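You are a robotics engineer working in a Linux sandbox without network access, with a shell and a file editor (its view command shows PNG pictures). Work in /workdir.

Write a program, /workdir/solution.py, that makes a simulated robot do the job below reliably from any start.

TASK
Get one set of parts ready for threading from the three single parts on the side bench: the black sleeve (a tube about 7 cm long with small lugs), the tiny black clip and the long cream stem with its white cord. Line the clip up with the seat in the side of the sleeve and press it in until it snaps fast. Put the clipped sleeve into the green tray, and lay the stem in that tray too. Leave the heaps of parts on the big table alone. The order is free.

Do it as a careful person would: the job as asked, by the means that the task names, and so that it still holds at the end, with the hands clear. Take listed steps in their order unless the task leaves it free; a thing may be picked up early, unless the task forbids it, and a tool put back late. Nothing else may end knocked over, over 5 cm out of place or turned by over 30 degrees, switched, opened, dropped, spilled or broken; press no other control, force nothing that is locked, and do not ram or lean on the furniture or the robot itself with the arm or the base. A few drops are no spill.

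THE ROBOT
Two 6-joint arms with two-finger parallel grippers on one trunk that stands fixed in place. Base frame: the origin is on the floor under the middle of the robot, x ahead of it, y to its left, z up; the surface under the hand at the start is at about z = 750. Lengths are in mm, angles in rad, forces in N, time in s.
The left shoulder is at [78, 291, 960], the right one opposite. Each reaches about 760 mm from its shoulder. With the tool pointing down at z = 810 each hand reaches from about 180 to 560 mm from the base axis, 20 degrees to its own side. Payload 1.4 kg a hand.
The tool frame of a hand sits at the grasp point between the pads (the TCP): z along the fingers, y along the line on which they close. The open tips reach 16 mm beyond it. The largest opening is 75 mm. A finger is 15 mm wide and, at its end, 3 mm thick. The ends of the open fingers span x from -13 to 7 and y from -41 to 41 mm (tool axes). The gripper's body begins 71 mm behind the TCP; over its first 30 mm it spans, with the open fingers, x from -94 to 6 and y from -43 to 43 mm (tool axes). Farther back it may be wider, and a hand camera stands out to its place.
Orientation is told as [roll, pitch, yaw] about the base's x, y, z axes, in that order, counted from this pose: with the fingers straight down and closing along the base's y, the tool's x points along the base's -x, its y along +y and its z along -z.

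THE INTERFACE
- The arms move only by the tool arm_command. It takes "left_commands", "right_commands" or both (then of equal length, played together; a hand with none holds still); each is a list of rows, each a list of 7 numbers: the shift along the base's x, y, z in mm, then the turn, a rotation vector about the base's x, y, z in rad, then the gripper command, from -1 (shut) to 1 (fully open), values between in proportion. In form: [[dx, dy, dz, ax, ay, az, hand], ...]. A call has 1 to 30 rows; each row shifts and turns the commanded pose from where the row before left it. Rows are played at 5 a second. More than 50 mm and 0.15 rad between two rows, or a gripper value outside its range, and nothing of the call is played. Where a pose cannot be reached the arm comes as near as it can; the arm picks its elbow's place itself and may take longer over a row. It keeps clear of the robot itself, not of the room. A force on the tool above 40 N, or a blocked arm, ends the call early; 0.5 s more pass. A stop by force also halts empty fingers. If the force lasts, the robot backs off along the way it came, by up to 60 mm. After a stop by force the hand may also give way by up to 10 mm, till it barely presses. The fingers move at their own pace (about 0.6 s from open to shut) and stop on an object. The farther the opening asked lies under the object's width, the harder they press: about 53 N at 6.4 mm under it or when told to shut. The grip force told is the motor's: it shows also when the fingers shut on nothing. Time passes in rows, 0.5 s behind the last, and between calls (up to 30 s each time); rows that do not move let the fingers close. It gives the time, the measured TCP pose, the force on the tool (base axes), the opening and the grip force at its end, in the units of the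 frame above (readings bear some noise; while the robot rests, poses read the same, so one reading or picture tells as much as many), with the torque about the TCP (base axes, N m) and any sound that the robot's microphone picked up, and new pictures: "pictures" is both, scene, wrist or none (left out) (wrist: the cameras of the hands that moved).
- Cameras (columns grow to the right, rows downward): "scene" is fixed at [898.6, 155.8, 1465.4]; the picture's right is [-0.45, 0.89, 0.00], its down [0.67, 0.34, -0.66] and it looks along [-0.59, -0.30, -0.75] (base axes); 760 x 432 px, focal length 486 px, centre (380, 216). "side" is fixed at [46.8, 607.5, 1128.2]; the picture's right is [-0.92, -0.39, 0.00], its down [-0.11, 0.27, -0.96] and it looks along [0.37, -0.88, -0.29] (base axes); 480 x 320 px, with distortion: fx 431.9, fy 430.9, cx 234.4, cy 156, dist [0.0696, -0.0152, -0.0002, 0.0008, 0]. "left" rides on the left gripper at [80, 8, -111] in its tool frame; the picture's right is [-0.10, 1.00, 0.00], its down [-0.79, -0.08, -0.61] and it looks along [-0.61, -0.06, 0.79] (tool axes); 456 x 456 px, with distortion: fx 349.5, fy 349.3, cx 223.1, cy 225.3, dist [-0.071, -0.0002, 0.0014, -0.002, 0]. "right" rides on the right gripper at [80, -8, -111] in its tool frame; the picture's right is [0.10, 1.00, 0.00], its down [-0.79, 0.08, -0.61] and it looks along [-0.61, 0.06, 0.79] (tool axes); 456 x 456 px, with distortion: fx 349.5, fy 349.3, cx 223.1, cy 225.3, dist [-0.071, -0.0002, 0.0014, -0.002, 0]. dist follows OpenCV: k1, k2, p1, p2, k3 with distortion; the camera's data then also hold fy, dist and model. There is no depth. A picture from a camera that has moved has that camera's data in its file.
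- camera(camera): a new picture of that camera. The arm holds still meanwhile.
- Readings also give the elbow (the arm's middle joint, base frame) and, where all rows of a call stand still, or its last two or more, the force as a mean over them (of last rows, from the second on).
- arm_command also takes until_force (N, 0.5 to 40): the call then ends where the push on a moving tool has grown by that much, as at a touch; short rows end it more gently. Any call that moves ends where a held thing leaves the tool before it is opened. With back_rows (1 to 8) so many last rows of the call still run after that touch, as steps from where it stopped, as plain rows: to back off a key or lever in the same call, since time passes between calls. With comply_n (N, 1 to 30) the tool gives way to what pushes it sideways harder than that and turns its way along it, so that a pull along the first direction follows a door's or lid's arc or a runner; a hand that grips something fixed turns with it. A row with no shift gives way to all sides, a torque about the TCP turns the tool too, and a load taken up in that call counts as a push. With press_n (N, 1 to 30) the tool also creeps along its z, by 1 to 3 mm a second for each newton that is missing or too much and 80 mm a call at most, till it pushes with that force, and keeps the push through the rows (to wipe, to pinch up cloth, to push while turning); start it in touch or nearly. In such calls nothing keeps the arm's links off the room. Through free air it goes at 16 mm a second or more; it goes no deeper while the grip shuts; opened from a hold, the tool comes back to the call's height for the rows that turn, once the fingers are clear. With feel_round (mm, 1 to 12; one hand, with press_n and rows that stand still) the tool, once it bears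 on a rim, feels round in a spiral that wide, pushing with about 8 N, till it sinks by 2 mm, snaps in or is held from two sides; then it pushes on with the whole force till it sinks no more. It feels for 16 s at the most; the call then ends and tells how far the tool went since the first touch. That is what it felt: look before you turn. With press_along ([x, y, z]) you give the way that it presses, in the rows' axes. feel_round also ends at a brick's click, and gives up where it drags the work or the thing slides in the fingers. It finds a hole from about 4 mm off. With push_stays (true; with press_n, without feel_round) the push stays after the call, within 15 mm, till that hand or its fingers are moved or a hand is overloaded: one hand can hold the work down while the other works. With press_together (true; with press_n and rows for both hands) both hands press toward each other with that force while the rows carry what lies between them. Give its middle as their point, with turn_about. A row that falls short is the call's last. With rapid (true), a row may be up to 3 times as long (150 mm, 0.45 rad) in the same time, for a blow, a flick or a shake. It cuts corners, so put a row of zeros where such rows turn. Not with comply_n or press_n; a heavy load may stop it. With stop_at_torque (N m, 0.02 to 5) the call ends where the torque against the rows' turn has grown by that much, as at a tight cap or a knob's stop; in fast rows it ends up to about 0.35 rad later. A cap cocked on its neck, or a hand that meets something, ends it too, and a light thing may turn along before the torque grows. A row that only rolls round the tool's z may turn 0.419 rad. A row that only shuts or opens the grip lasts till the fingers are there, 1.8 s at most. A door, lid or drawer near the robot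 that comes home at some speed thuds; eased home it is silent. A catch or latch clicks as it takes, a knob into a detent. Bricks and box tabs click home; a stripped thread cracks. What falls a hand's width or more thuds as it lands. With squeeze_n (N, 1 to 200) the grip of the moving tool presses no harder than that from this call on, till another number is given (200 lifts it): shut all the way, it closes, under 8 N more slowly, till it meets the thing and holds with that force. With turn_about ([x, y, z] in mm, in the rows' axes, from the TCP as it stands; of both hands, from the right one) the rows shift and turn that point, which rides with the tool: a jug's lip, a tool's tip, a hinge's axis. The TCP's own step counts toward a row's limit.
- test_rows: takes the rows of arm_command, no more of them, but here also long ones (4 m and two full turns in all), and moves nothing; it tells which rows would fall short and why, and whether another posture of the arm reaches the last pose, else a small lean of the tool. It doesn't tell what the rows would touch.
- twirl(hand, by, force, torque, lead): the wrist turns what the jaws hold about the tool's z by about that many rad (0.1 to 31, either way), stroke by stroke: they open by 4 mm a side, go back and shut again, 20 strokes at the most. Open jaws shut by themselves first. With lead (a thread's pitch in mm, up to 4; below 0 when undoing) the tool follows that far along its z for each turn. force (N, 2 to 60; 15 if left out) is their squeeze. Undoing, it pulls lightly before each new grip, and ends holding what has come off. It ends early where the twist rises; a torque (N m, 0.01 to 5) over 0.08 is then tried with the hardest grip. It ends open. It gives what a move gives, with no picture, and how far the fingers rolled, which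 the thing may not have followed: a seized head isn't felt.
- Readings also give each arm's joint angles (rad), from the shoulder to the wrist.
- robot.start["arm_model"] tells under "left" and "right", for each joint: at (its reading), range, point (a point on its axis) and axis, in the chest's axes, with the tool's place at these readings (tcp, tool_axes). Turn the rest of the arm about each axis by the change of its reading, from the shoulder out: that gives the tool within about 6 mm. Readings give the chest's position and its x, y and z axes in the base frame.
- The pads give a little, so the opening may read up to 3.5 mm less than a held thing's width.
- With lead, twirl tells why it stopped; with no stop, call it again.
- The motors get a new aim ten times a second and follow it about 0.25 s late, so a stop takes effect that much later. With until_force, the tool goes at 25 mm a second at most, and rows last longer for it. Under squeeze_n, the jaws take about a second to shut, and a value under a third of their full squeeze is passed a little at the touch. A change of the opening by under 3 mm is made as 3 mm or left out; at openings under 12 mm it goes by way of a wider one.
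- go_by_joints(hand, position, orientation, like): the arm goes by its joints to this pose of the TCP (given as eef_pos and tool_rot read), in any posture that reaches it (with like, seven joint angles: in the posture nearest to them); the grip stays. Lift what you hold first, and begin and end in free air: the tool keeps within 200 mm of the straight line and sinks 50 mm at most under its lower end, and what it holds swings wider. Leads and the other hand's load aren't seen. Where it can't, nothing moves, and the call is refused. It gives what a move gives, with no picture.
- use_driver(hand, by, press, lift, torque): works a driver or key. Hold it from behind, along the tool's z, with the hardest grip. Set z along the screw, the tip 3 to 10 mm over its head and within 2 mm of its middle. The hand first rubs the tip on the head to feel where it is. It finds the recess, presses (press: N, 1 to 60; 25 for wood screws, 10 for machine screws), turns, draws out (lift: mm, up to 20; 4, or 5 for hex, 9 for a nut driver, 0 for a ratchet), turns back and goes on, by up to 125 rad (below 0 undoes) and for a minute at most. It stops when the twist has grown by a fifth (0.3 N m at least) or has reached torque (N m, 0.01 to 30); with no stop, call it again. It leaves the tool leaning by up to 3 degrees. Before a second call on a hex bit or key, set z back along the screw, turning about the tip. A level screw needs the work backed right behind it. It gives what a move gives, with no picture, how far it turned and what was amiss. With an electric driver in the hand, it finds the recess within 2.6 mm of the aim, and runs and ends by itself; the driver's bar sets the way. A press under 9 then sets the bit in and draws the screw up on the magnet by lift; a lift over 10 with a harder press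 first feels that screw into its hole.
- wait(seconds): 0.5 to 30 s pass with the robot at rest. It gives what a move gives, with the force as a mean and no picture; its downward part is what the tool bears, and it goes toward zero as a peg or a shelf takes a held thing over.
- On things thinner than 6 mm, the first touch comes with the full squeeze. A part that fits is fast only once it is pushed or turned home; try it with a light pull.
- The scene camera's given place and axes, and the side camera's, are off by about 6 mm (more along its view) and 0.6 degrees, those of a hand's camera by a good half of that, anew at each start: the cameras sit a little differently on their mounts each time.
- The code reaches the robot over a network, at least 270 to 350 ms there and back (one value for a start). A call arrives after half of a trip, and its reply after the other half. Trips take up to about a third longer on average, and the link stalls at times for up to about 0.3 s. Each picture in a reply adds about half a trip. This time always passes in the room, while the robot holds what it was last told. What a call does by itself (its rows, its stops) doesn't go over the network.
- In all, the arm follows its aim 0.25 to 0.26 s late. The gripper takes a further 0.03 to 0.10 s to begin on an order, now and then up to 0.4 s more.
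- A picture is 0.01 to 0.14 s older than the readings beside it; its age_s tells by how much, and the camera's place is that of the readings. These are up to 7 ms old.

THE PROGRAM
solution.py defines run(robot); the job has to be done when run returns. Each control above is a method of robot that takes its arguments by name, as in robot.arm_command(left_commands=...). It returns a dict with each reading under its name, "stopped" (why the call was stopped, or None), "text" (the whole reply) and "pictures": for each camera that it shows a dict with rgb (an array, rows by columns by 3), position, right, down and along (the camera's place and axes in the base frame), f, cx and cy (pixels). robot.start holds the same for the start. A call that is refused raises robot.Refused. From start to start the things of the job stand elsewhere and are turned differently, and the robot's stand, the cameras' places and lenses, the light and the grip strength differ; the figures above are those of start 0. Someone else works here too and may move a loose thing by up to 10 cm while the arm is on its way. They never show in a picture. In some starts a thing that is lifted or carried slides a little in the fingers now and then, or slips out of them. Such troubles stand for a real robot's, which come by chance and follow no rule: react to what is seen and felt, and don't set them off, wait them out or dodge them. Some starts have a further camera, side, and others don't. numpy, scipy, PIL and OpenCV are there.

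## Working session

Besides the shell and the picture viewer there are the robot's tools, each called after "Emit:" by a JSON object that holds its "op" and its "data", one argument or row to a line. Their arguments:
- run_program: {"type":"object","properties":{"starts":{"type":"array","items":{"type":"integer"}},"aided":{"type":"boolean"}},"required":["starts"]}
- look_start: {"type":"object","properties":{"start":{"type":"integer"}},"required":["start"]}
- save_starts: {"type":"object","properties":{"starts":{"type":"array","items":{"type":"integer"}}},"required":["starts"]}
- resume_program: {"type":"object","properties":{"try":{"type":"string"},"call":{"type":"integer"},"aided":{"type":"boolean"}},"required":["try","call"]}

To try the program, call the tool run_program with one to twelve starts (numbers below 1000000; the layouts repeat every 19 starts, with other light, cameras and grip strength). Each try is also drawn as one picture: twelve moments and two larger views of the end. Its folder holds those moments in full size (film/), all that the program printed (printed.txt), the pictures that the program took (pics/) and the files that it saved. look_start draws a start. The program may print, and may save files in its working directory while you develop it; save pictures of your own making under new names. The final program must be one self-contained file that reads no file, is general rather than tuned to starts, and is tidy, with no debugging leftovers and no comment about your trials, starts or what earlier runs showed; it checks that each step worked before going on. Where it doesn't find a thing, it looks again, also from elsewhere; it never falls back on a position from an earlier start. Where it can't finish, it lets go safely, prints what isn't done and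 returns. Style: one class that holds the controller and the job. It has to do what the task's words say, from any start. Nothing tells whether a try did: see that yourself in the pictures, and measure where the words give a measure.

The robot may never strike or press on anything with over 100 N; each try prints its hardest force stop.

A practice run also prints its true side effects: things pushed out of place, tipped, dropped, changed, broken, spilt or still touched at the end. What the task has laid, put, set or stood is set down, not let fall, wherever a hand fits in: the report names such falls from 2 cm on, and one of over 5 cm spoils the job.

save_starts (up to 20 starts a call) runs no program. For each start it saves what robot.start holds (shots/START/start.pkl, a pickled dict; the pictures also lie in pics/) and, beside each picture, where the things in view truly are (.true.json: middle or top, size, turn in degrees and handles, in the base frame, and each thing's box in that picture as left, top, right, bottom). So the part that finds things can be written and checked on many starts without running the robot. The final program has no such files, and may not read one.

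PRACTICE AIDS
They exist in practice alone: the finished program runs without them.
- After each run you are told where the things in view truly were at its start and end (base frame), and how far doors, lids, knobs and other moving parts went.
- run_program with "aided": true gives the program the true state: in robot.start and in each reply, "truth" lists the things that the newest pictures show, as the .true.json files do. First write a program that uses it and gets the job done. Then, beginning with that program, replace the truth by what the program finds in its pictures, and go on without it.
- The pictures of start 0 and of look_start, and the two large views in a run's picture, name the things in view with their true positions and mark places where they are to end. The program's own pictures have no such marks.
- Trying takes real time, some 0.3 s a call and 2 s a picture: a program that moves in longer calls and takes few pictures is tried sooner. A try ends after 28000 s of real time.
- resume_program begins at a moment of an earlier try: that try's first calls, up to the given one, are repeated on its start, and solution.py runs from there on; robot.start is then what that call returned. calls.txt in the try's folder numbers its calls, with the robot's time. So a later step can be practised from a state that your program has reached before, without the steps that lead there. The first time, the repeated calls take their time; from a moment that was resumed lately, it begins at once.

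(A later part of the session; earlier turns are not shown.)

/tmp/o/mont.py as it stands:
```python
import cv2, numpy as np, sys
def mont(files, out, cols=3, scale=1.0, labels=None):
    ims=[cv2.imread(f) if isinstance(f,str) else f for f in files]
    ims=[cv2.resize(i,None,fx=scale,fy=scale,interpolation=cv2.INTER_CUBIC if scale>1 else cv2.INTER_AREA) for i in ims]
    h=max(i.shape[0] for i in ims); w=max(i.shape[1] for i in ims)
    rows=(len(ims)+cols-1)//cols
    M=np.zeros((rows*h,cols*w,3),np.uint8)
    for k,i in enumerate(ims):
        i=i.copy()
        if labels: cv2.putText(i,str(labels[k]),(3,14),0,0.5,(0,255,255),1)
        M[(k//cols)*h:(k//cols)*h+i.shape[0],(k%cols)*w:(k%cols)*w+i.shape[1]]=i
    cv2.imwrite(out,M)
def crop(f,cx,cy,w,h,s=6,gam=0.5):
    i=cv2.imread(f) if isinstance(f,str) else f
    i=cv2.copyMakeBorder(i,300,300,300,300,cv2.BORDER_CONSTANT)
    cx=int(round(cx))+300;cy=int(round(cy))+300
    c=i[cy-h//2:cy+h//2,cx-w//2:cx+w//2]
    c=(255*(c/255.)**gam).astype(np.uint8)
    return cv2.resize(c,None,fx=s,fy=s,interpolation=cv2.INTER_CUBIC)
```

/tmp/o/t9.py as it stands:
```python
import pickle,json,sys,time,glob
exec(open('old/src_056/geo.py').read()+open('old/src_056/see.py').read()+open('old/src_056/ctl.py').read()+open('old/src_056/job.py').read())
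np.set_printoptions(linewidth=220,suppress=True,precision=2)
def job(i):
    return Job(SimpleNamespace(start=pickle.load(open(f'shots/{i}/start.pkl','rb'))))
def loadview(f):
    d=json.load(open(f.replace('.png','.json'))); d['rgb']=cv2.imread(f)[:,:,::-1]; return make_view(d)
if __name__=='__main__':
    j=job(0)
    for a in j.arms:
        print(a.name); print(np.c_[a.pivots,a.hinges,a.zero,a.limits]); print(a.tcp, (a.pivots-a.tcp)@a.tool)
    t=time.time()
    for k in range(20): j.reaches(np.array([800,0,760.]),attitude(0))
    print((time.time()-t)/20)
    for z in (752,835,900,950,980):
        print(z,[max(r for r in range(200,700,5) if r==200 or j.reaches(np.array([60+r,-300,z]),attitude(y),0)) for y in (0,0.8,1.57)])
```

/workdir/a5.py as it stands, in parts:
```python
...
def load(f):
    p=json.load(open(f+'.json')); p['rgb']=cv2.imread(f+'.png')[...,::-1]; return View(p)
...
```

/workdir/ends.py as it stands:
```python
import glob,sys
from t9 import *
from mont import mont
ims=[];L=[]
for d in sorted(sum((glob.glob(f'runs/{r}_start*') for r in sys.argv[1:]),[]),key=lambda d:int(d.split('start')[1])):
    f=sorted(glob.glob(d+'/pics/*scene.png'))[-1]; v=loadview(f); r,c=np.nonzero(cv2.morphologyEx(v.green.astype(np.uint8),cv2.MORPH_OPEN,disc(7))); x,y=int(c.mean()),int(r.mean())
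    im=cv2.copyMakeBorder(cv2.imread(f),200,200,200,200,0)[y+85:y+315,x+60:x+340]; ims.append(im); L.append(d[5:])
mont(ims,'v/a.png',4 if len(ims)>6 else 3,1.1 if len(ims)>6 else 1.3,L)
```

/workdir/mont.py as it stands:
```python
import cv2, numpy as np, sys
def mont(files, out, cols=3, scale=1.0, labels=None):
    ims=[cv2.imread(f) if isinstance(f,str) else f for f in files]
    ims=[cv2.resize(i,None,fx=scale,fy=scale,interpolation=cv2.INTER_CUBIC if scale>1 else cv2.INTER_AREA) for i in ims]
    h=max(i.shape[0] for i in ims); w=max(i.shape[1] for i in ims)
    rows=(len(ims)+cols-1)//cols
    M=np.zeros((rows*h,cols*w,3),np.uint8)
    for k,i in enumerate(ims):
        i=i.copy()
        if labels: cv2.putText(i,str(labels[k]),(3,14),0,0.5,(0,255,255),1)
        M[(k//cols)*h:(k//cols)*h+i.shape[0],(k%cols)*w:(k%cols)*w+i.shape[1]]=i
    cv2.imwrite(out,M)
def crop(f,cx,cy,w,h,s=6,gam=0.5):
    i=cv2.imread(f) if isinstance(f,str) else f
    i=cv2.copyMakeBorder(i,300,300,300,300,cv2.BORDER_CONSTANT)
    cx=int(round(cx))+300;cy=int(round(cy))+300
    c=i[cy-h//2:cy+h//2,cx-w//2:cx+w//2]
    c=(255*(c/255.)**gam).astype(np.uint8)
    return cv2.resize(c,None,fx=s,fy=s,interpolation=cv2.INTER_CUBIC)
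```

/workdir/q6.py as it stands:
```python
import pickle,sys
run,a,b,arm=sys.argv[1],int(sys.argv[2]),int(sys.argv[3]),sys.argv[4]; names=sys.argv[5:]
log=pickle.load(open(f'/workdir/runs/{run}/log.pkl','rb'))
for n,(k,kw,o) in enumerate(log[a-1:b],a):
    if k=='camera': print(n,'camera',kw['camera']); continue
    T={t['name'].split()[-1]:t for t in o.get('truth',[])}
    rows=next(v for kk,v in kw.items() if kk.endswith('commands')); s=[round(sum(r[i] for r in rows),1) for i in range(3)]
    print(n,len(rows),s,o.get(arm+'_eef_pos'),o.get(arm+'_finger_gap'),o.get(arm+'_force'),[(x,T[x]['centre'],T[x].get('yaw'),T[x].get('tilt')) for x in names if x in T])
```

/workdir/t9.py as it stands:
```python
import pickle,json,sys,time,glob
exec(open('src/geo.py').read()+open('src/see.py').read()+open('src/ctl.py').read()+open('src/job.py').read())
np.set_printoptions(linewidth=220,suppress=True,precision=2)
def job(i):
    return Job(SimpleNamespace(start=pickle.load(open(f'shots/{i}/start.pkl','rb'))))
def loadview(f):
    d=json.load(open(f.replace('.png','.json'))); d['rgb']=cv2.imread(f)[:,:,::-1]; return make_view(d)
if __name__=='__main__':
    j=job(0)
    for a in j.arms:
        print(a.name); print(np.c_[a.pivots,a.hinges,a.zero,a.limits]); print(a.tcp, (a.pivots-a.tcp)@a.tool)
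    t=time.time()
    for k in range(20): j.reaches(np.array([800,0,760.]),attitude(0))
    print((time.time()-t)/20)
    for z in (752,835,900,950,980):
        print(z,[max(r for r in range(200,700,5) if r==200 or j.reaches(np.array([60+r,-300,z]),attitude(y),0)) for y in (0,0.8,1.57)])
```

View /workdir/v/a.png

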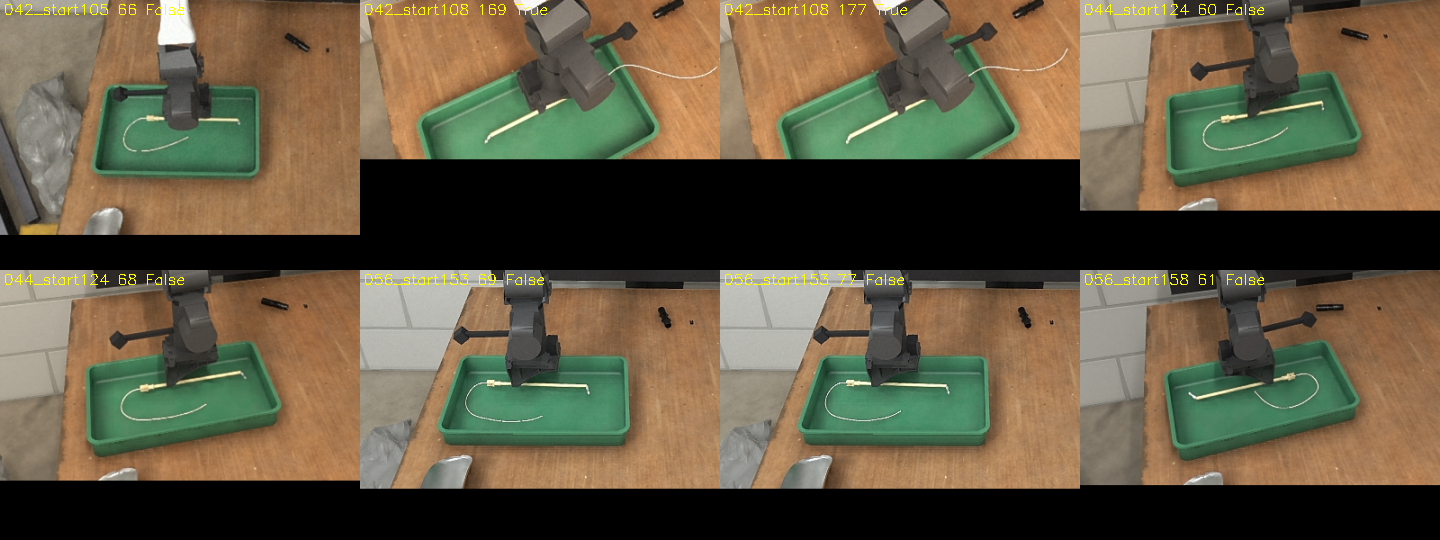

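Emit:
{"op": "run_program", "data": {
  "starts": [159,160,161,162,163,164,165,166,167,168,169,170],
  "aided": true
}}

```text
start 159: the program ran to its end; ended at 330 s after 203 calls; force stops 0; side effects: none; picture: runs/057_start159/film.png
truly, at the start (base frame, mm): spare black sleeve middle [367.0, -20.0, 758.0], turned -142.0 degrees; green tray middle [623.0, 125.0, 776.0], turned 92.0 degrees; spare stem middle [524.0, -11.0, 754.0], turned 100.0 degrees; loose clip middle [380.0, -120.0, 752.0], turned -90.0 degrees; stem's tied cord middle [641.0, -111.0, 752.0]
truly, at the end (base frame, mm): spare black sleeve middle [557.0, 108.0, 762.0], turned 0.0 degrees; green tray middle [627.0, 126.0, 772.0], turned 91.0 degrees; spare stem middle [612.0, 156.0, 759.0], turned -180.0 degrees; white tip middle [497.0, 156.0, 757.0], turned to -1.2 degrees (shut 0.0, open 90.0); loose clip middle [559.0, 108.0, 771.0], turned 0.0 degrees
truly, parts that move: white tip turns from 0 (shut) to 90 (open) degrees: -1.2 at the start, -69.1 to -1.2 on the way, -1.2 at the end
  [162] heard: snap
Done.

start 160: the program ran to its end; ended at 309 s after 201 calls; force stops 0; side effects: none; picture: runs/057_start160/film.png
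truly, at the start (base frame, mm): spare black sleeve middle [400.0, 204.0, 758.0], turned 168.0 degrees; green tray middle [575.0, -73.0, 776.0], turned 2.0 degrees; spare stem middle [439.0, 26.0, 754.0], turned 10.0 degrees; loose clip middle [330.0, 170.0, 752.0], turned 180.0 degrees; stem's tied cord middle [339.0, -91.0, 752.0]
truly, at the end (base frame, mm): spare black sleeve middle [632.0, -16.0, 762.0], turned 94.0 degrees; green tray middle [581.0, -77.0, 772.0], turned 1.0 degrees; spare stem middle [584.0, -141.0, 776.0], turned 100.0 degrees; stem's tied cord middle [578.0, -215.0, 774.0]
truly, parts that move: white tip turns from 0 (shut) to 90 (open) degrees: -1.2 at the start, -85.1 to 13.3 on the way, 9.3 at the end
  [93] stopped in row 11 (right hand): the held thing left the tool; the commanded pose is now the measured one
Setback: stopped in row 11 (right hand): the held thing left the tool; the commanded pose is now the measured one.
   at [93]
  [162] heard: snap
  [194] MOVED clip [620.0, -13.0, 774.0] [632.0, -14.0, 771.0]
Done.

start 161: the program ran to its end; ended at 338 s after 207 calls; force stops 0; side effects: none; picture: runs/057_start161/film.png
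truly, at the start (base frame, mm): spare black sleeve middle [288.0, -89.0, 758.0], turned -64.0 degrees; green tray middle [575.0, -223.0, 776.0], turned 2.0 degrees; spare stem middle [439.0, -124.0, 754.0], turned 10.0 degrees; loose clip middle [330.0, 20.0, 752.0], turned 180.0 degrees; stem's tied cord middle [339.0, -241.0, 752.0]
truly, at the end (base frame, mm): spare black sleeve middle [603.0, -305.0, 762.0], turned -90.0 degrees; green tray middle [576.0, -224.0, 772.0], turned 1.0 degrees; spare stem middle [545.0, -242.0, 759.0], turned -88.0 degrees; stem's tied cord middle [525.0, -169.0, 756.0]; white tip middle [550.0, -356.0, 757.0], turned to -1.2 degrees (shut 0.0, open 90.0); loose clip middle [603.0, -307.0, 771.0], turned -90.0 degrees
truly, parts that move: white tip turns from 0 (shut) to 90 (open) degrees: -1.2 at the start, -84.1 to -1.2 on the way, -1.2 at the end
  [169] heard: snap
Done.

start 162: the program ran to its end; ended at 350 s after 221 calls; force stops 0; side effects: none; picture: runs/057_start162/film.png
truly, at the start (base frame, mm): spare black sleeve middle [265.0, -5.0, 758.0], turned 52.0 degrees; green tray middle [525.0, -173.0, 776.0], turned 2.0 degrees; spare stem middle [389.0, -74.0, 754.0], turned 10.0 degrees; loose clip middle [280.0, 70.0, 752.0], turned 180.0 degrees; stem's tied cord middle [289.0, -191.0, 752.0]; steel scoop middle [800.0, -400.0, 771.0], turned 0.0 degrees
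truly, at the end (base frame, mm): spare black sleeve middle [561.0, -125.0, 762.0], turned 96.0 degrees; green tray middle [538.0, -231.0, 772.0], turned 2.0 degrees; spare stem middle [506.0, -211.0, 759.0], turned 91.0 degrees; stem's tied cord middle [558.0, -305.0, 756.0]; loose clip middle [561.0, -123.0, 771.0], turned -83.0 degrees
truly, parts that move: white tip turns from 0 (shut) to 90 (open) degrees: -1.2 at the start, -1.2 to -1.2 on the way, -1.2 at the end
  [5] MOVED tray [525.0, -173.0, 776.0] [529.0, -207.0, 776.0]
  [6] MOVED tray [529.0, -207.0, 776.0] [532.0, -229.0, 776.0]
Setback: the tray has been moved.
   at [14]
  [184] heard: snap
Done.

start 163: the program ran to its end; ended at 392 s after 244 calls; force stops 0; side effects: none; picture: runs/057_start163/film.png
truly, at the start (base frame, mm): spare black sleeve middle [382.0, -16.0, 758.0], turned 28.0 degrees; green tray middle [623.0, 125.0, 776.0], turned 92.0 degrees; spare stem middle [524.0, -11.0, 754.0], turned 100.0 degrees; loose clip middle [380.0, -120.0, 752.0], turned -90.0 degrees; stem's tied cord middle [641.0, -111.0, 752.0]
truly, at the end (base frame, mm): spare black sleeve middle [547.0, 105.0, 762.0], turned 1.0 degrees; green tray middle [623.0, 126.0, 772.0], turned 92.0 degrees; spare stem middle [630.0, 157.0, 759.0], turned -178.0 degrees; white tip middle [516.0, 154.0, 757.0], turned to -1.2 degrees (shut 0.0, open 90.0); loose clip middle [549.0, 105.0, 771.0], turned -179.0 degrees
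truly, parts that move: white tip turns from 0 (shut) to 90 (open) degrees: -1.2 at the start, -68.3 to -0.6 on the way, -1.2 at the end
  [84] stopped in row 4 (left hand): the held thing left the tool; the commanded pose is now the measured one
Setback: stopped in row 4 (left hand): the held thing left the tool; the commanded pose is now the measured one.
   at [84]
  [199] heard: snap
Done.

start 164: the program ran to its end; ended at 315 s after 203 calls; force stops 0; side effects: none; picture: runs/057_start164/film.png
truly, at the start (base frame, mm): spare black sleeve middle [420.0, 150.0, 758.0], turned 7.0 degrees; green tray middle [575.0, -73.0, 776.0], turned 2.0 degrees; spare stem middle [439.0, 26.0, 754.0], turned 10.0 degrees; stem's tied cord middle [339.0, -91.0, 752.0]
truly, at the end (base frame, mm): spare black sleeve middle [638.0, -2.0, 762.0], turned -91.0 degrees; green tray middle [580.0, -71.0, 772.0], turned 2.0 degrees; spare stem middle [552.0, -62.0, 759.0], turned 90.0 degrees
truly, parts that move: white tip turns from 0 (shut) to 90 (open) degrees: -1.2 at the start, -88.7 to -1.2 on the way, -1.2 at the end
  [166] heard: snap
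Done.

start 165: the program ran to its end; ended at 324 s after 209 calls; force stops 0; side effects: none; picture: runs/057_start165/film.png
truly, at the start (base frame, mm): spare black sleeve middle [384.0, 51.0, 758.0], turned -85.0 degrees; green tray middle [525.0, -173.0, 776.0], turned 2.0 degrees; spare stem middle [389.0, -74.0, 754.0], turned 10.0 degrees; loose clip middle [280.0, 70.0, 752.0], turned 180.0 degrees; stem's tied cord middle [289.0, -191.0, 752.0]; steel scoop middle [800.0, -400.0, 771.0], turned 0.0 degrees
truly, at the end (base frame, mm): spare black sleeve middle [559.0, -103.0, 762.0], turned -86.0 degrees; green tray middle [528.0, -175.0, 772.0], turned 2.0 degrees; spare stem middle [561.0, -191.0, 759.0], turned 125.0 degrees; white tip middle [495.0, -98.0, 757.0], turned to 2.0 degrees (shut 0.0, open 90.0); stem's tied cord middle [578.0, -264.0, 757.0]; loose clip middle [559.0, -105.0, 771.0], turned 94.0 degrees
truly, parts that move: white tip turns from 0 (shut) to 90 (open) degrees: -1.2 at the start, -79 to 2.1 on the way, 2 at the end
  [165] heard: snap
Done.

start 166: the program ran to its end; ended at 352 s after 228 calls; force stops 0; side effects: none; picture: runs/057_start166/film.png
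truly, at the start (base frame, mm): spare black sleeve middle [332.0, 80.0, 758.0], turned -102.0 degrees; green tray middle [525.0, -173.0, 776.0], turned 2.0 degrees; spare stem middle [389.0, -74.0, 754.0], turned 10.0 degrees; stem's tied cord middle [289.0, -191.0, 752.0]
truly, at the end (base frame, mm): spare black sleeve middle [558.0, -209.0, 762.0], turned -89.0 degrees; green tray middle [533.0, -169.0, 772.0], turned 2.0 degrees; spare stem middle [503.0, -172.0, 759.0], turned 93.0 degrees; stem's tied cord middle [536.0, -288.0, 758.0]; loose clip middle [558.0, -211.0, 771.0], turned 91.0 degrees; white tip middle [498.0, -58.0, 757.0], turned to -1.2 degrees (shut 0.0, open 90.0)
truly, parts that move: white tip turns from 0 (shut) to 90 (open) degrees: -1.2 at the start, -77.6 to -1.1 on the way, -1.2 at the end
  [183] heard: snap
Done.

start 167: the program ran to its end; ended at 326 s after 213 calls; force stops 0; side effects: none; picture: runs/057_start167/film.png
truly, at the start (base frame, mm): spare black sleeve middle [439.0, 100.0, 758.0], turned 50.0 degrees; green tray middle [525.0, -123.0, 776.0], turned 2.0 degrees; spare stem middle [389.0, -24.0, 754.0], turned 10.0 degrees; stem's tied cord middle [289.0, -141.0, 752.0]; loose clip middle [280.0, 120.0, 752.0], turned 180.0 degrees
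truly, at the end (base frame, mm): spare black sleeve middle [564.0, -121.0, 762.0], turned 48.0 degrees; green tray middle [531.0, -133.0, 772.0], turned 1.0 degrees; spare stem middle [502.0, -133.0, 759.0], turned 91.0 degrees; stem's tied cord middle [546.0, -220.0, 756.0]; loose clip middle [565.0, -120.0, 771.0], turned -131.0 degrees
truly, parts that move: white tip turns from 0 (shut) to 90 (open) degrees: -1.2 at the start, -80.4 to -1.2 on the way, -1.2 at the end
  [170] heard: snap
Done.

start 168: the program ran to its end; ended at 353 s after 228 calls; force stops 0; side effects: none; picture: runs/057_start168/film.png
truly, at the start (base frame, mm): spare black sleeve middle [365.0, 0.0, 758.0], turned -71.0 degrees; green tray middle [623.0, 125.0, 776.0], turned 92.0 degrees; spare stem middle [524.0, -11.0, 754.0], turned 100.0 degrees; loose clip middle [380.0, -120.0, 752.0], turned -90.0 degrees; stem's tied cord middle [641.0, -111.0, 752.0]
truly, at the end (base frame, mm): spare black sleeve middle [629.0, 87.0, 762.0], turned 2.0 degrees; green tray middle [706.0, 105.0, 772.0], turned 91.0 degrees; spare stem middle [706.0, 136.0, 759.0], turned -180.0 degrees
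truly, parts that move: white tip turns from 0 (shut) to 90 (open) degrees: -1.2 at the start, -72.7 to -1 on the way, -1.2 at the end
  [5] MOVED tray [623.0, 125.0, 776.0] [700.0, 108.0, 772.0]
Setback: the tray has been moved.
   at [13]
  [155] heard: snap
Done.

start 169: the program ran to its end; ended at 322 s after 201 calls; force stops 0; side effects: none; picture: runs/057_start169/film.png
truly, at the start (base frame, mm): spare black sleeve middle [316.0, -96.0, 758.0], turned 17.0 degrees; green tray middle [623.0, 126.0, 776.0], turned 92.0 degrees; spare stem middle [524.0, -11.0, 754.0], turned 100.0 degrees; loose clip middle [380.0, -120.0, 752.0], turned -90.0 degrees; stem's tied cord middle [641.0, -110.0, 752.0]
truly, at the end (base frame, mm): spare black sleeve middle [550.0, 100.0, 762.0], turned 1.0 degrees; green tray middle [626.0, 126.0, 772.0], turned 91.0 degrees; spare stem middle [623.0, 149.0, 759.0], turned 180.0 degrees; white tip middle [509.0, 150.0, 757.0], turned to -1.2 degrees (shut 0.0, open 90.0); loose clip middle [552.0, 100.0, 771.0], turned -180.0 degrees
truly, parts that move: white tip turns from 0 (shut) to 90 (open) degrees: -1.2 at the start, -68.9 to -0.9 on the way, -1.2 at the end
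  [155] heard: snap
Done.

start 170: the program ran to its end; ended at 322 s after 210 calls; force stops 0; side effects: none; picture: runs/057_start170/film.png
truly, at the start (base frame, mm): spare black sleeve middle [427.0, 92.0, 758.0], turned -139.0 degrees; green tray middle [525.0, -173.0, 776.0], turned 2.0 degrees; spare stem middle [389.0, -74.0, 754.0], turned 10.0 degrees; loose clip middle [280.0, 70.0, 752.0], turned 180.0 degrees; stem's tied cord middle [289.0, -191.0, 752.0]
truly, at the end (base frame, mm): spare black sleeve middle [598.0, -117.0, 762.0], turned -88.0 degrees; green tray middle [529.0, -169.0, 772.0], turned 1.0 degrees; spare stem middle [534.0, -200.0, 758.0], turned -110.0 degrees; white tip middle [496.0, -308.0, 757.0], turned to -4.0 degrees (shut 0.0, open 90.0); stem's tied cord middle [528.0, -111.0, 755.0]
truly, parts that move: white tip turns from 0 (shut) to 90 (open) degrees: -1.2 at the start, -81.5 to -1.2 on the way, -4 at the end
  [164] heard: snap
Done.
```

```bash
cd /workdir; python3 ends.py 057; python3 q6.py 057_start160 84 106 right tray stem cord; python3 - <<'E'
import pickle,numpy as np,glob
for f in sorted(glob.glob('/workdir/runs/0(4[1-4]|5[5-7])*/log.pkl'))+sorted(sum((glob.glob(f'/workdir/runs/{r}_*/log.pkl') for r in ('042','043','044','055','056','057')),[])):
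    L=pickle.load(open(f,'rb')); T={}; prev=None
    for n,(k,kw,o) in enumerate(L,1):
        t={x['name'].split()[-1]:x for x in o.get('truth',[])}
        if 'stem' in t and 'tray' in t:
            d=np.array(t['stem']['centre'])-t['tray']['centre']; a=np.radians(t['tray']['yaw']); d=np.array([d[0]*np.cos(a)+d[1]*np.sin(a),-d[0]*np.sin(a)+d[1]*np.cos(a),d[2]])
            inside=abs(d[0])<100 and abs(d[1])<170 and -16<d[2]<-11
            if prev is not None and np.linalg.norm(d-prev)>12: print(f[14:-8],n,prev.round(),d.round(),k,o['stopped'] if k!='camera' else '')
            prev=d if (inside and n>60) or prev is not None else None
E
```

```text
84 camera scene
85 4 [0.0, 0.0, 0.0] [450.6, -223.0, 853.5] 44.6 [-5.2, -1.4, -0.2] [('tray', [551.0, -173.0, 772.0], 2.0, 0), ('stem', [520.0, -181.0, 759.0], 92.0, 90), ('cord', [571.0, -268.0, 756.0], None, None)]
86 3 [2.4, 17.6, -27.5] [453.1, -205.0, 828.6] 44.6 [-3.3, -1.6, 1.1] [('tray', [551.0, -173.0, 772.0], 2.0, 0), ('stem', [520.0, -181.0, 759.0], 92.0, 90), ('cord', [571.0, -268.0, 756.0], None, None)]
87 4 [-0.3, -1.3, -37.3] [455.4, -203.9, 792.5] 44.6 [0.8, -0.1, 2.2] [('tray', [551.0, -173.0, 772.0], 2.0, 0), ('stem', [520.0, -181.0, 759.0], 92.0, 90), ('cord', [571.0, -268.0, 756.0], None, None)]
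88 4 [0.0, 0.0, 0.0] [453.9, -204.0, 791.7] 2.6 [-0.9, -1.1, 1.6] [('tray', [552.0, -173.0, 772.0], 2.0, 0), ('stem', [520.0, -181.0, 759.0], 92.0, 90), ('cord', [571.0, -268.0, 756.0], None, None)]
89 4 [-2.6, -2.4, 20.8] [448.0, -205.6, 797.4] 2.6 [-1.3, 0.0, -3.4] [('tray', [546.0, -174.0, 775.0], 2.0, 1), ('stem', [514.0, -183.0, 762.0], 92.0, 91), ('cord', [565.0, -269.0, 758.0], None, None)]
90 3 [4.8, -0.7, 15.9] [443.9, -209.4, 810.4] 2.6 [2.2, 1.1, -4.0] [('tray', [540.0, -176.0, 785.0], 2.0, 2), ('stem', [507.0, -185.0, 773.0], 92.0, 92), ('cord', [559.0, -272.0, 769.0], None, None)]
91 2 [8.9, 3.1, 2.9] [448.9, -207.5, 810.6] 2.6 [2.1, 1.0, -4.0] [('tray', [545.0, -174.0, 788.0], 2.0, 1), ('stem', [513.0, -184.0, 774.0], 92.0, 91), ('cord', [565.0, -270.0, 771.0], None, None)]
92 1 [3.9, 1.2, 2.7] [453.0, -206.3, 814.0] 2.6 [0.3, 1.2, -5.2] [('tray', [550.0, -173.0, 793.0], 2.0, 0), ('stem', [518.0, -182.0, 779.0], 92.0, 90), ('cord', [569.0, -268.0, 776.0], None, None)]
93 11 [25.4, 106.7, -0.7] [494.5, -95.1, 834.1] 0.0 [0.9, 0.7, -0.5] [('tray', [581.0, -77.0, 772.0], 1.0, 0), ('stem', [584.0, -141.0, 776.0], 100.0, 62), ('cord', [578.0, -215.0, 774.0], None, None)]
94 4 [0.0, 0.0, 0.0] [494.7, -95.5, 834.0] 30.0 [0.8, 1.3, 1.2] [('tray', [581.0, -77.0, 772.0], 1.0, 0), ('stem', [584.0, -141.0, 776.0], 100.0, 62), ('cord', [578.0, -215.0, 774.0], None, None)]
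95 3 [15.5, 2.6, 60.3] [507.3, -93.0, 886.2] 30.0 [6.5, 3.0, -0.1] [('tray', [581.0, -77.0, 772.0], 1.0, 0), ('stem', [584.0, -141.0, 776.0], 100.0, 62), ('cord', [578.0, -215.0, 774.0], None, None)]
96 15 [-298.8, -204.3, 71.1] [213.2, -296.4, 966.9] 30.0 [0.1, 1.3, 0.7] [('tray', [581.0, -77.0, 772.0], 1.0, 0), ('stem', [584.0, -141.0, 776.0], 100.0, 62), ('cord', [578.0, -215.0, 774.0], None, None)]
97 camera scene
98 camera scene
99 camera scene
100 7 [183.5, -98.1, -105.8] [213.0, -296.5, 966.8] 30.0 [1.6, 1.2, 1.0] [('tray', [581.0, -77.0, 772.0], 1.0, 0), ('stem', [584.0, -141.0, 776.0], 100.0, 62), ('cord', [578.0, -215.0, 774.0], None, None)]
101 camera left
102 2 [7.4, 39.3, 0.0] [213.0, -296.5, 966.8] 30.0 [1.1, 1.2, 0.9] [('tray', [581.0, -77.0, 772.0], 1.0, 0), ('stem', [584.0, -141.0, 776.0], 100.0, 62), ('cord', [578.0, -215.0, 774.0], None, None)]
103 camera left
104 3 [-48.5, -29.6, 0.4] [212.9, -296.5, 966.8] 30.0 [1.6, 0.3, 0.4] [('tray', [581.0, -77.0, 772.0], 1.0, 0), ('stem', [584.0, -141.0, 776.0], 100.0, 62), ('cord', [578.0, -215.0, 774.0], None, None)]
105 camera left
106 2 [39.9, -9.8, 1.8] [212.9, -296.6, 966.7] 30.0 [2.0, 1.3, 1.7] [('tray', [581.0, -77.0, 772.0], 1.0, 0), ('stem', [584.0, -141.0, 776.0], 100.0, 62), ('cord', [578.0, -215.0, 774.0], None, None)]
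042_start109 105 [-32.   3. -14.] [-31.   7.   7.] arm_command None
042_start109 106 [-31.   7.   7.] [-29.   2. -14.] arm_command None
042_start5 92 [-21. -10. -13.] [ -5. -16. -14.] arm_command stopped in row 8 (right hand): the held thing left the tool; the commanded pose is now the measured one
043_start108 88 [-33.  -3. -13.] [-17.   3. -13.] arm_command None
043_start116 95 [-33.  -3. -13.] [-16.  -4. -13.] arm_command None
043_start118 99 [-18.  16. -13.] [  8.  16. -14.] arm_command None
055_start145 92 [-35.  -2. -12.] [-33.  -0.   2.] arm_command None
055_start145 93 [-33.  -0.   2.] [-40.  -4. -14.] arm_command None
055_start147 92 [-39.  14. -12.] [-32.  -0. -13.] arm_command None
055_start147 210 [-32.   0. -14.] [-36.  -7.  -1.] arm_command None
055_start147 211 [-36.  -7.  -1.] [ 46.  50. -14.] arm_command None
056_start147 88 [-34.   6. -12.] [-16.  14. -15.] arm_command None
056_start154 93 [-30.  -5. -13.] [ -4. -18. -14.] arm_command stopped in row 10 (right hand): the held thing left the tool; the commanded pose is now the measured one
057_start160 93 [-32.  -8. -14.] [  2. -64.   4.] arm_command stopped in row 11 (right hand): the held thing left the tool; the commanded pose is now the measured one
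057_start163 84 [ 32.   6. -14.] [ 31.  -7. -13.] arm_command stopped in row 4 (left hand): the held thing left the tool; the commanded pose is now the measured one
057_start165 92 [-30.  -4. -15.] [-20. -36. -13.] arm_command None
057_start165 93 [-20. -36. -13.] [ 32. -18. -14.] arm_command None
057_start170 89 [-18. -23. -10.] [ 17. -34. -12.] arm_command None
057_start170 90 [ 17. -34. -12.] [  6. -30. -15.] arm_command None
```

View /workdir/v/a.png

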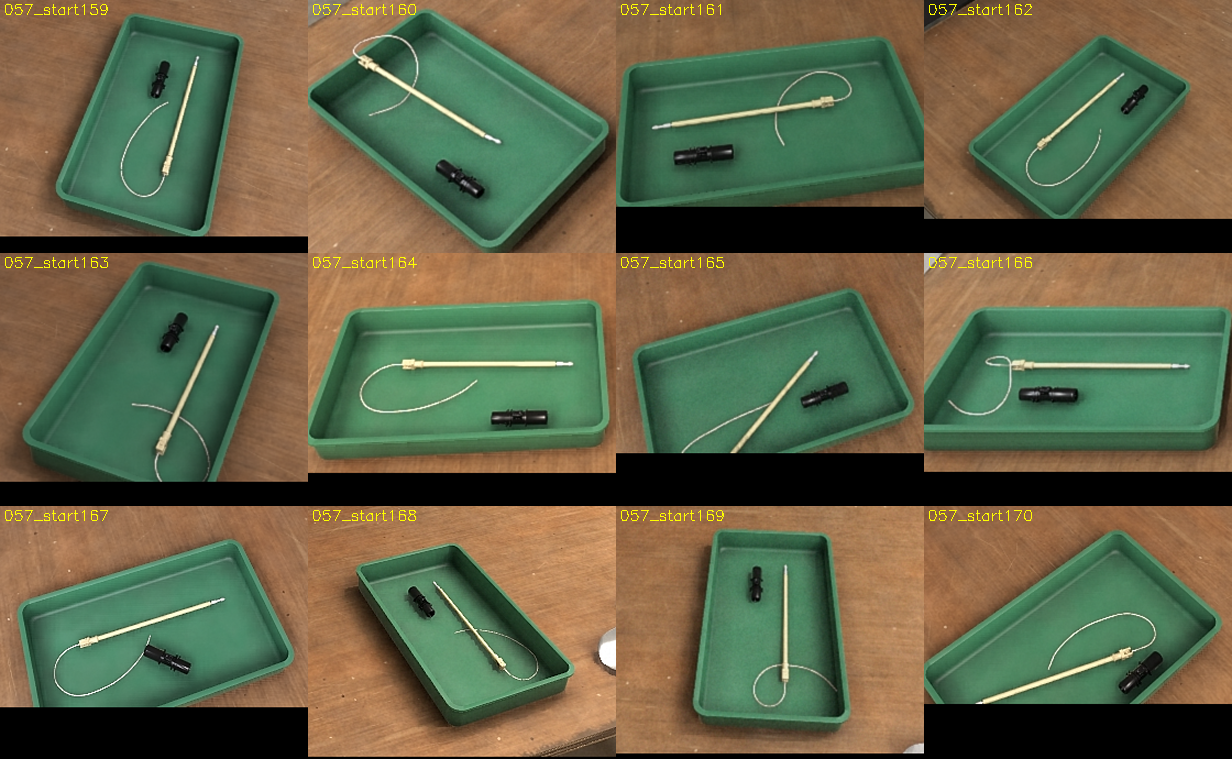

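```bash
cd /workdir && for a in "042_start109 100 109 right" "055_start145 87 97 right" "057_start165 86 97 right" "057_start170 84 94 right" "056_start147 84 94 right"; do echo == $a; python3 q6.py $a tray stem | sed "s/'//g; s/\.0\b//g"; done
```

```text
== 042_start109 100 109 right
100 5 [0.3, 0.1, 24] [427.7, -265.2, 795.8] 2.7 [0.2, 0.6, -4.8] [(tray, [525, -268, 777], 1, 3), (stem, [491, -265, 765], 92, 93)]
101 4 [12.1, -0.4, 14.5] [435, -266.2, 806.8] 2.7 [-0.7, 0.4, -4.5] [(tray, [532, -269, 789], 1, 2), (stem, [498, -265, 776], 92, 92)]
102 1 [4.8, 0.6, 3.5] [441.7, -266.8, 812.5] 2.7 [1.4, -0.5, -4.1] [(tray, [539, -269, 797], 1, 0), (stem, [505, -266, 783], 92, 90)]
103 5 [-6.1, 40.8, -2.2] [437.2, -229.4, 811.5] 2.7 [1.7, -0.8, -2.6] [(tray, [534, -236, 795], 1, 0), (stem, [501, -233, 782], 92, 90)]
104 2 [-1.6, 3.4, -9.2] [436.5, -226.3, 807.4] 2.7 [1.3, -0.2, -2.2] [(tray, [534, -233, 792], 2, 0), (stem, [502, -231, 778], 93, 90)]
105 1 [-0.9, 0.3, -5.1] [436.2, -226, 805.2] 2.7 [-1, -0.6, -0.3] [(tray, [534, -233, 791], 2, 0), (stem, [503, -227, 798], 94, 90)]
106 6 [0, 0, -22.9] [437.7, -225.5, 786.8] 2.7 [2.9, -0.9, 1.9] [(tray, [535, -232, 773], 2, 0), (stem, [506, -231, 759], 94, 90)]
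107 1 [1.5, 0.5, 4.5] [437.6, -225.5, 787.2] 2.7 [-1.9, -1.8, 0.5] [(tray, [535, -232, 773], 2, 0), (stem, [506, -231, 759], 94, 90)]
108 4 [0, 0, 0] [443.2, -224.6, 788.1] 45.6 [-0.9, -1.8, 0.5] [(tray, [535, -232, 772], 2, 0), (stem, [506, -231, 759], 94, 90)]
109 5 [0.1, -3.5, 30.8] [443.9, -225, 813.4] 45.6 [1, 0.8, -2.1] [(tray, [535, -232, 772], 2, 0), (stem, [506, -231, 759], 94, 90)]
== 055_start145 87 97 right
87 3 [-9.2, 11.2, -25.2] [461.2, -202.7, 827.3] 44.8 [-0.4, -0.9, 1.2] [(tray, [557, -173, 772], 2, 0), (stem, [527, -175, 759], 89, 90)]
88 4 [-1.2, -0.3, -38.5] [460.5, -202.9, 788.9] 44.8 [-1.3, -0.4, 0.4] [(tray, [557, -173, 772], 2, 0), (stem, [527, -175, 759], 89, 90)]
89 4 [0, 0, 0] [460.1, -202.6, 788.5] 2.6 [-2.7, -1.5, 2.1] [(tray, [557, -173, 772], 1, 0), (stem, [527, -175, 759], 89, 90)]
90 4 [-0.5, -0.1, 21.9] [456.4, -203.1, 793.8] 2.6 [2.4, 0.8, -3.2] [(tray, [553, -174, 775], 1, 1), (stem, [523, -175, 761], 89, 91)]
91 3 [3.6, 0.1, 17] [450.5, -205.6, 807.4] 2.6 [-2.5, -0.4, -5.2] [(tray, [545, -176, 785], 1, 3), (stem, [510, -179, 773], 86, 94)]
92 2 [9.5, 2.6, 3.4] [455.4, -204.1, 809.8] 2.6 [-0.8, 0.1, -4.6] [(tray, [550, -175, 789], 1, 2), (stem, [517, -176, 791], 87, 92)]
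93 1 [4.6, 1.1, 1] [462, -202.1, 810.9] 2.6 [-0.3, 0.2, -3] [(tray, [557, -173, 794], 1, 0), (stem, [517, -178, 780], 80, 90)]
94 11 [16.9, 105.1, -0.1] [484.3, -97.7, 819.9] 2.6 [-8.3, -5.2, -2] [(tray, [580, -67, 805], 2, 1), (stem, [540, -73, 790], 81, 89)]
95 3 [-5.4, 0.7, -17.1] [479.4, -97.1, 803.2] 2.6 [-4.3, -3.4, -2.6] [(tray, [575, -68, 785], 2, 1), (stem, [535, -73, 771], 80, 91)]
96 6 [0, 0, -20.4] [480.9, -95.3, 789.6] 2.6 [-2.8, -1.3, 1.4] [(tray, [577, -66, 773], 2, 0), (stem, [537, -71, 759], 80, 90)]
97 1 [1.5, 1.8, 6.8] [481.1, -95.1, 790.1] 2.6 [6, 3, 0.3] [(tray, [576, -66, 773], 2, 0), (stem, [538, -71, 759], 81, 90)]
== 057_start165 86 97 right
86 4 [0.8, 0, -34.4] [403.5, -275.5, 791.5] 44.9 [-1, -0.3, 1.8] [(tray, [501, -272, 772], 1, 0), (stem, [470, -278, 759], 90, 90)]
87 4 [0, 0, 0] [403.5, -275.8, 790.5] 2.7 [-0.2, 0.3, 3.1] [(tray, [499, -272, 773], 1, 0), (stem, [468, -278, 759], 91, 90)]
88 4 [-0.4, -0.6, 21.4] [391.6, -276.8, 799.3] 2.7 [-3.3, -0.9, -3.5] [(tray, [487, -273, 777], 1, 2), (stem, [456, -279, 764], 91, 92)]
89 3 [11.5, 0.7, 13.6] [398.2, -276.4, 809.6] 2.7 [-2.3, -0.4, -2.8] [(tray, [493, -272, 788], 1, 1), (stem, [463, -277, 775], 91, 91)]
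90 1 [4.9, 0.3, 3.3] [402.6, -275.4, 812.9] 2.7 [4.4, 1.6, -4.1] [(tray, [497, -271, 792], 1, 1), (stem, [468, -277, 779], 91, 91)]
91 10 [24.2, 96.9, 0] [431.4, -180.9, 819.6] 2.7 [-8.1, -4.8, -1.9] [(tray, [528, -181, 803], 1, 1), (stem, [498, -186, 788], 92, 89)]
92 2 [-4.6, 2.4, -14.7] [427.7, -179.2, 807] 2.7 [-0.7, -0.5, -1.9] [(tray, [524, -179, 787], 2, 1), (stem, [505, -216, 774], 97, 91)]
93 6 [0, 0, -22.1] [431.5, -176.7, 790.7] 2.7 [-0.6, -0.5, 2.2] [(tray, [528, -176, 773], 2, 0), (stem, [561, -193, 759], 126, 90)]
94 1 [3.8, 2.5, 5.8] [431.5, -176.5, 791.1] 2.7 [-3.6, -2.6, -1.3] [(tray, [528, -176, 773], 2, 0), (stem, [561, -193, 759], 126, 90)]
95 4 [0, 0, 0] [435.7, -175.3, 791.5] 44.5 [-1, -0.4, -0.3] [(tray, [528, -176, 772], 2, 0), (stem, [561, -192, 759], 126, 90)]
96 5 [-0.7, -1.4, 29.6] [436.5, -176.3, 816.3] 44.5 [0.1, -0.6, -2.6] [(tray, [528, -176, 772], 2, 0), (stem, [561, -192, 759], 126, 90)]
97 1 [-9.7, -2.2, 15.6] [428.3, -178.8, 833.7] 44.5 [1.1, 0.4, -1.7] [(tray, [528, -176, 772], 2, 0), (stem, [561, -192, 759], 126, 90)]
== 057_start170 84 94 right
84 1 [-3.2, 2.5, -6.4] [402.8, -286.1, 821.3] 44.9 [-0.7, -1.3, 0.3] [(tray, [503, -278, 772], 2, 0), (stem, [475, -299, 759], -88, 90)]
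85 4 [0.4, 1.4, -34.3] [402, -284.9, 788.4] 44.9 [0.1, -1.1, 1.5] [(tray, [503, -278, 772], 2, 0), (stem, [475, -299, 759], -88, 90)]
86 4 [0, 0, 0] [401.6, -284.8, 788] 2.7 [-1.7, -1.4, 1.2] [(tray, [500, -278, 772], 2, 0), (stem, [472, -299, 759], -87, 90)]
87 4 [1.2, 0.2, 20.6] [394.5, -285.7, 795.4] 2.7 [0, 0, -3.8] [(tray, [493, -279, 776], 1, 2), (stem, [464, -300, 767], -88, 88)]
88 3 [8.7, 1, 13.6] [398, -284.6, 807.2] 2.7 [1.8, 0, -4.1] [(tray, [495, -278, 788], 1, 2), (stem, [477, -301, 778], -93, 44)]
89 1 [5.2, -0.1, 1.8] [402.3, -283.6, 809.7] 2.7 [5, 0.2, -4.4] [(tray, [500, -277, 793], 1, 1), (stem, [518, -311, 781], -112, 3)]
90 11 [22.1, 104.4, -0.7] [427, -180.5, 815] 2.7 [-1.1, -1.8, -1.6] [(tray, [525, -172, 801], 1, 1), (stem, [532, -202, 786], -111, 178)]
91 2 [-2.6, 1.3, -14] [424.7, -181, 801.9] 2.7 [-3.2, -2, -0.4] [(tray, [523, -173, 785], 1, 1), (stem, [529, -203, 770], -111, 180)]
92 6 [0, 0, -21] [429.8, -177.4, 788.8] 2.7 [-0.4, -1.1, 3] [(tray, [528, -170, 774], 1, 1), (stem, [535, -200, 759], -111, 179)]
93 1 [5.1, 3.6, 7.9] [430, -177.1, 789] 2.7 [-2.6, -1.2, 0.1] [(tray, [528, -170, 774], 1, 1), (stem, [535, -200, 759], -111, 179)]
94 4 [0, 0, 0] [435.2, -176.4, 789.2] 45.4 [-0.5, -0.9, 0.4] [(tray, [529, -170, 772], 1, 0), (stem, [535, -200, 758], -111, 180)]
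== 056_start147 84 94 right
84 3 [4.9, -3.6, -31.2] [409.6, -273.6, 823.1] 44.7 [2, -0.4, 1.4] [(tray, [507, -268, 772], 2, 0), (stem, [473, -262, 759], 90, 90)]
85 4 [-2.4, -3, -35.5] [408.4, -276.7, 787.1] 44.7 [-1.4, 0.7, 2.9] [(tray, [507, -268, 772], 2, 0), (stem, [473, -262, 759], 90, 90)]
86 4 [0, 0, 0] [408.7, -277.1, 787.2] 2.6 [0.8, 2.5, 2.6] [(tray, [506, -268, 772], 2, 0), (stem, [472, -262, 758], 90, 90)]
87 4 [-1.2, 0.1, 22.5] [396.4, -278.9, 797.8] 2.6 [3.8, 1.7, -4] [(tray, [493, -270, 777], 2, 3), (stem, [459, -265, 765], 90, 93)]
88 3 [10.8, 2.3, 11.8] [401.8, -277.4, 806.7] 2.6 [3.3, 0.7, -3.7] [(tray, [498, -268, 788], 2, 2), (stem, [482, -255, 773], 98, 179)]
89 2 [5.4, 0.8, 2.9] [407, -276.7, 810] 2.6 [-1.4, 1, -2.1] [(tray, [504, -267, 793], 2, 1), (stem, [487, -254, 778], 98, 180)]
90 10 [18.1, 94.1, -0.4] [429.1, -183.5, 817.1] 2.6 [-4.2, -4, -1.3] [(tray, [527, -180, 802], 2, 1), (stem, [511, -167, 788], 98, 179)]
91 3 [-4, 0.9, -15.5] [427.1, -182.2, 804.9] 2.6 [0.2, -0.2, -0.3] [(tray, [525, -180, 790], 2, 0), (stem, [509, -167, 775], 98, 180)]
92 6 [0, 0, -23.3] [427.3, -182.4, 787.1] 2.6 [3.8, 0.9, 3.1] [(tray, [526, -181, 773], 2, 0), (stem, [510, -167, 758], 98, 180)]
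93 1 [0.2, -0.2, 5.5] [428, -183.6, 787.8] 2.6 [2.9, 1.1, 0.1] [(tray, [526, -181, 773], 2, 0), (stem, [510, -167, 758], 98, 180)]
94 4 [0, 0, 0] [433.6, -180.4, 788.8] 45.5 [0.1, -0.3, -0.2] [(tray, [526, -181, 772], 2, 0), (stem, [510, -167, 758], 98, 180)]
```

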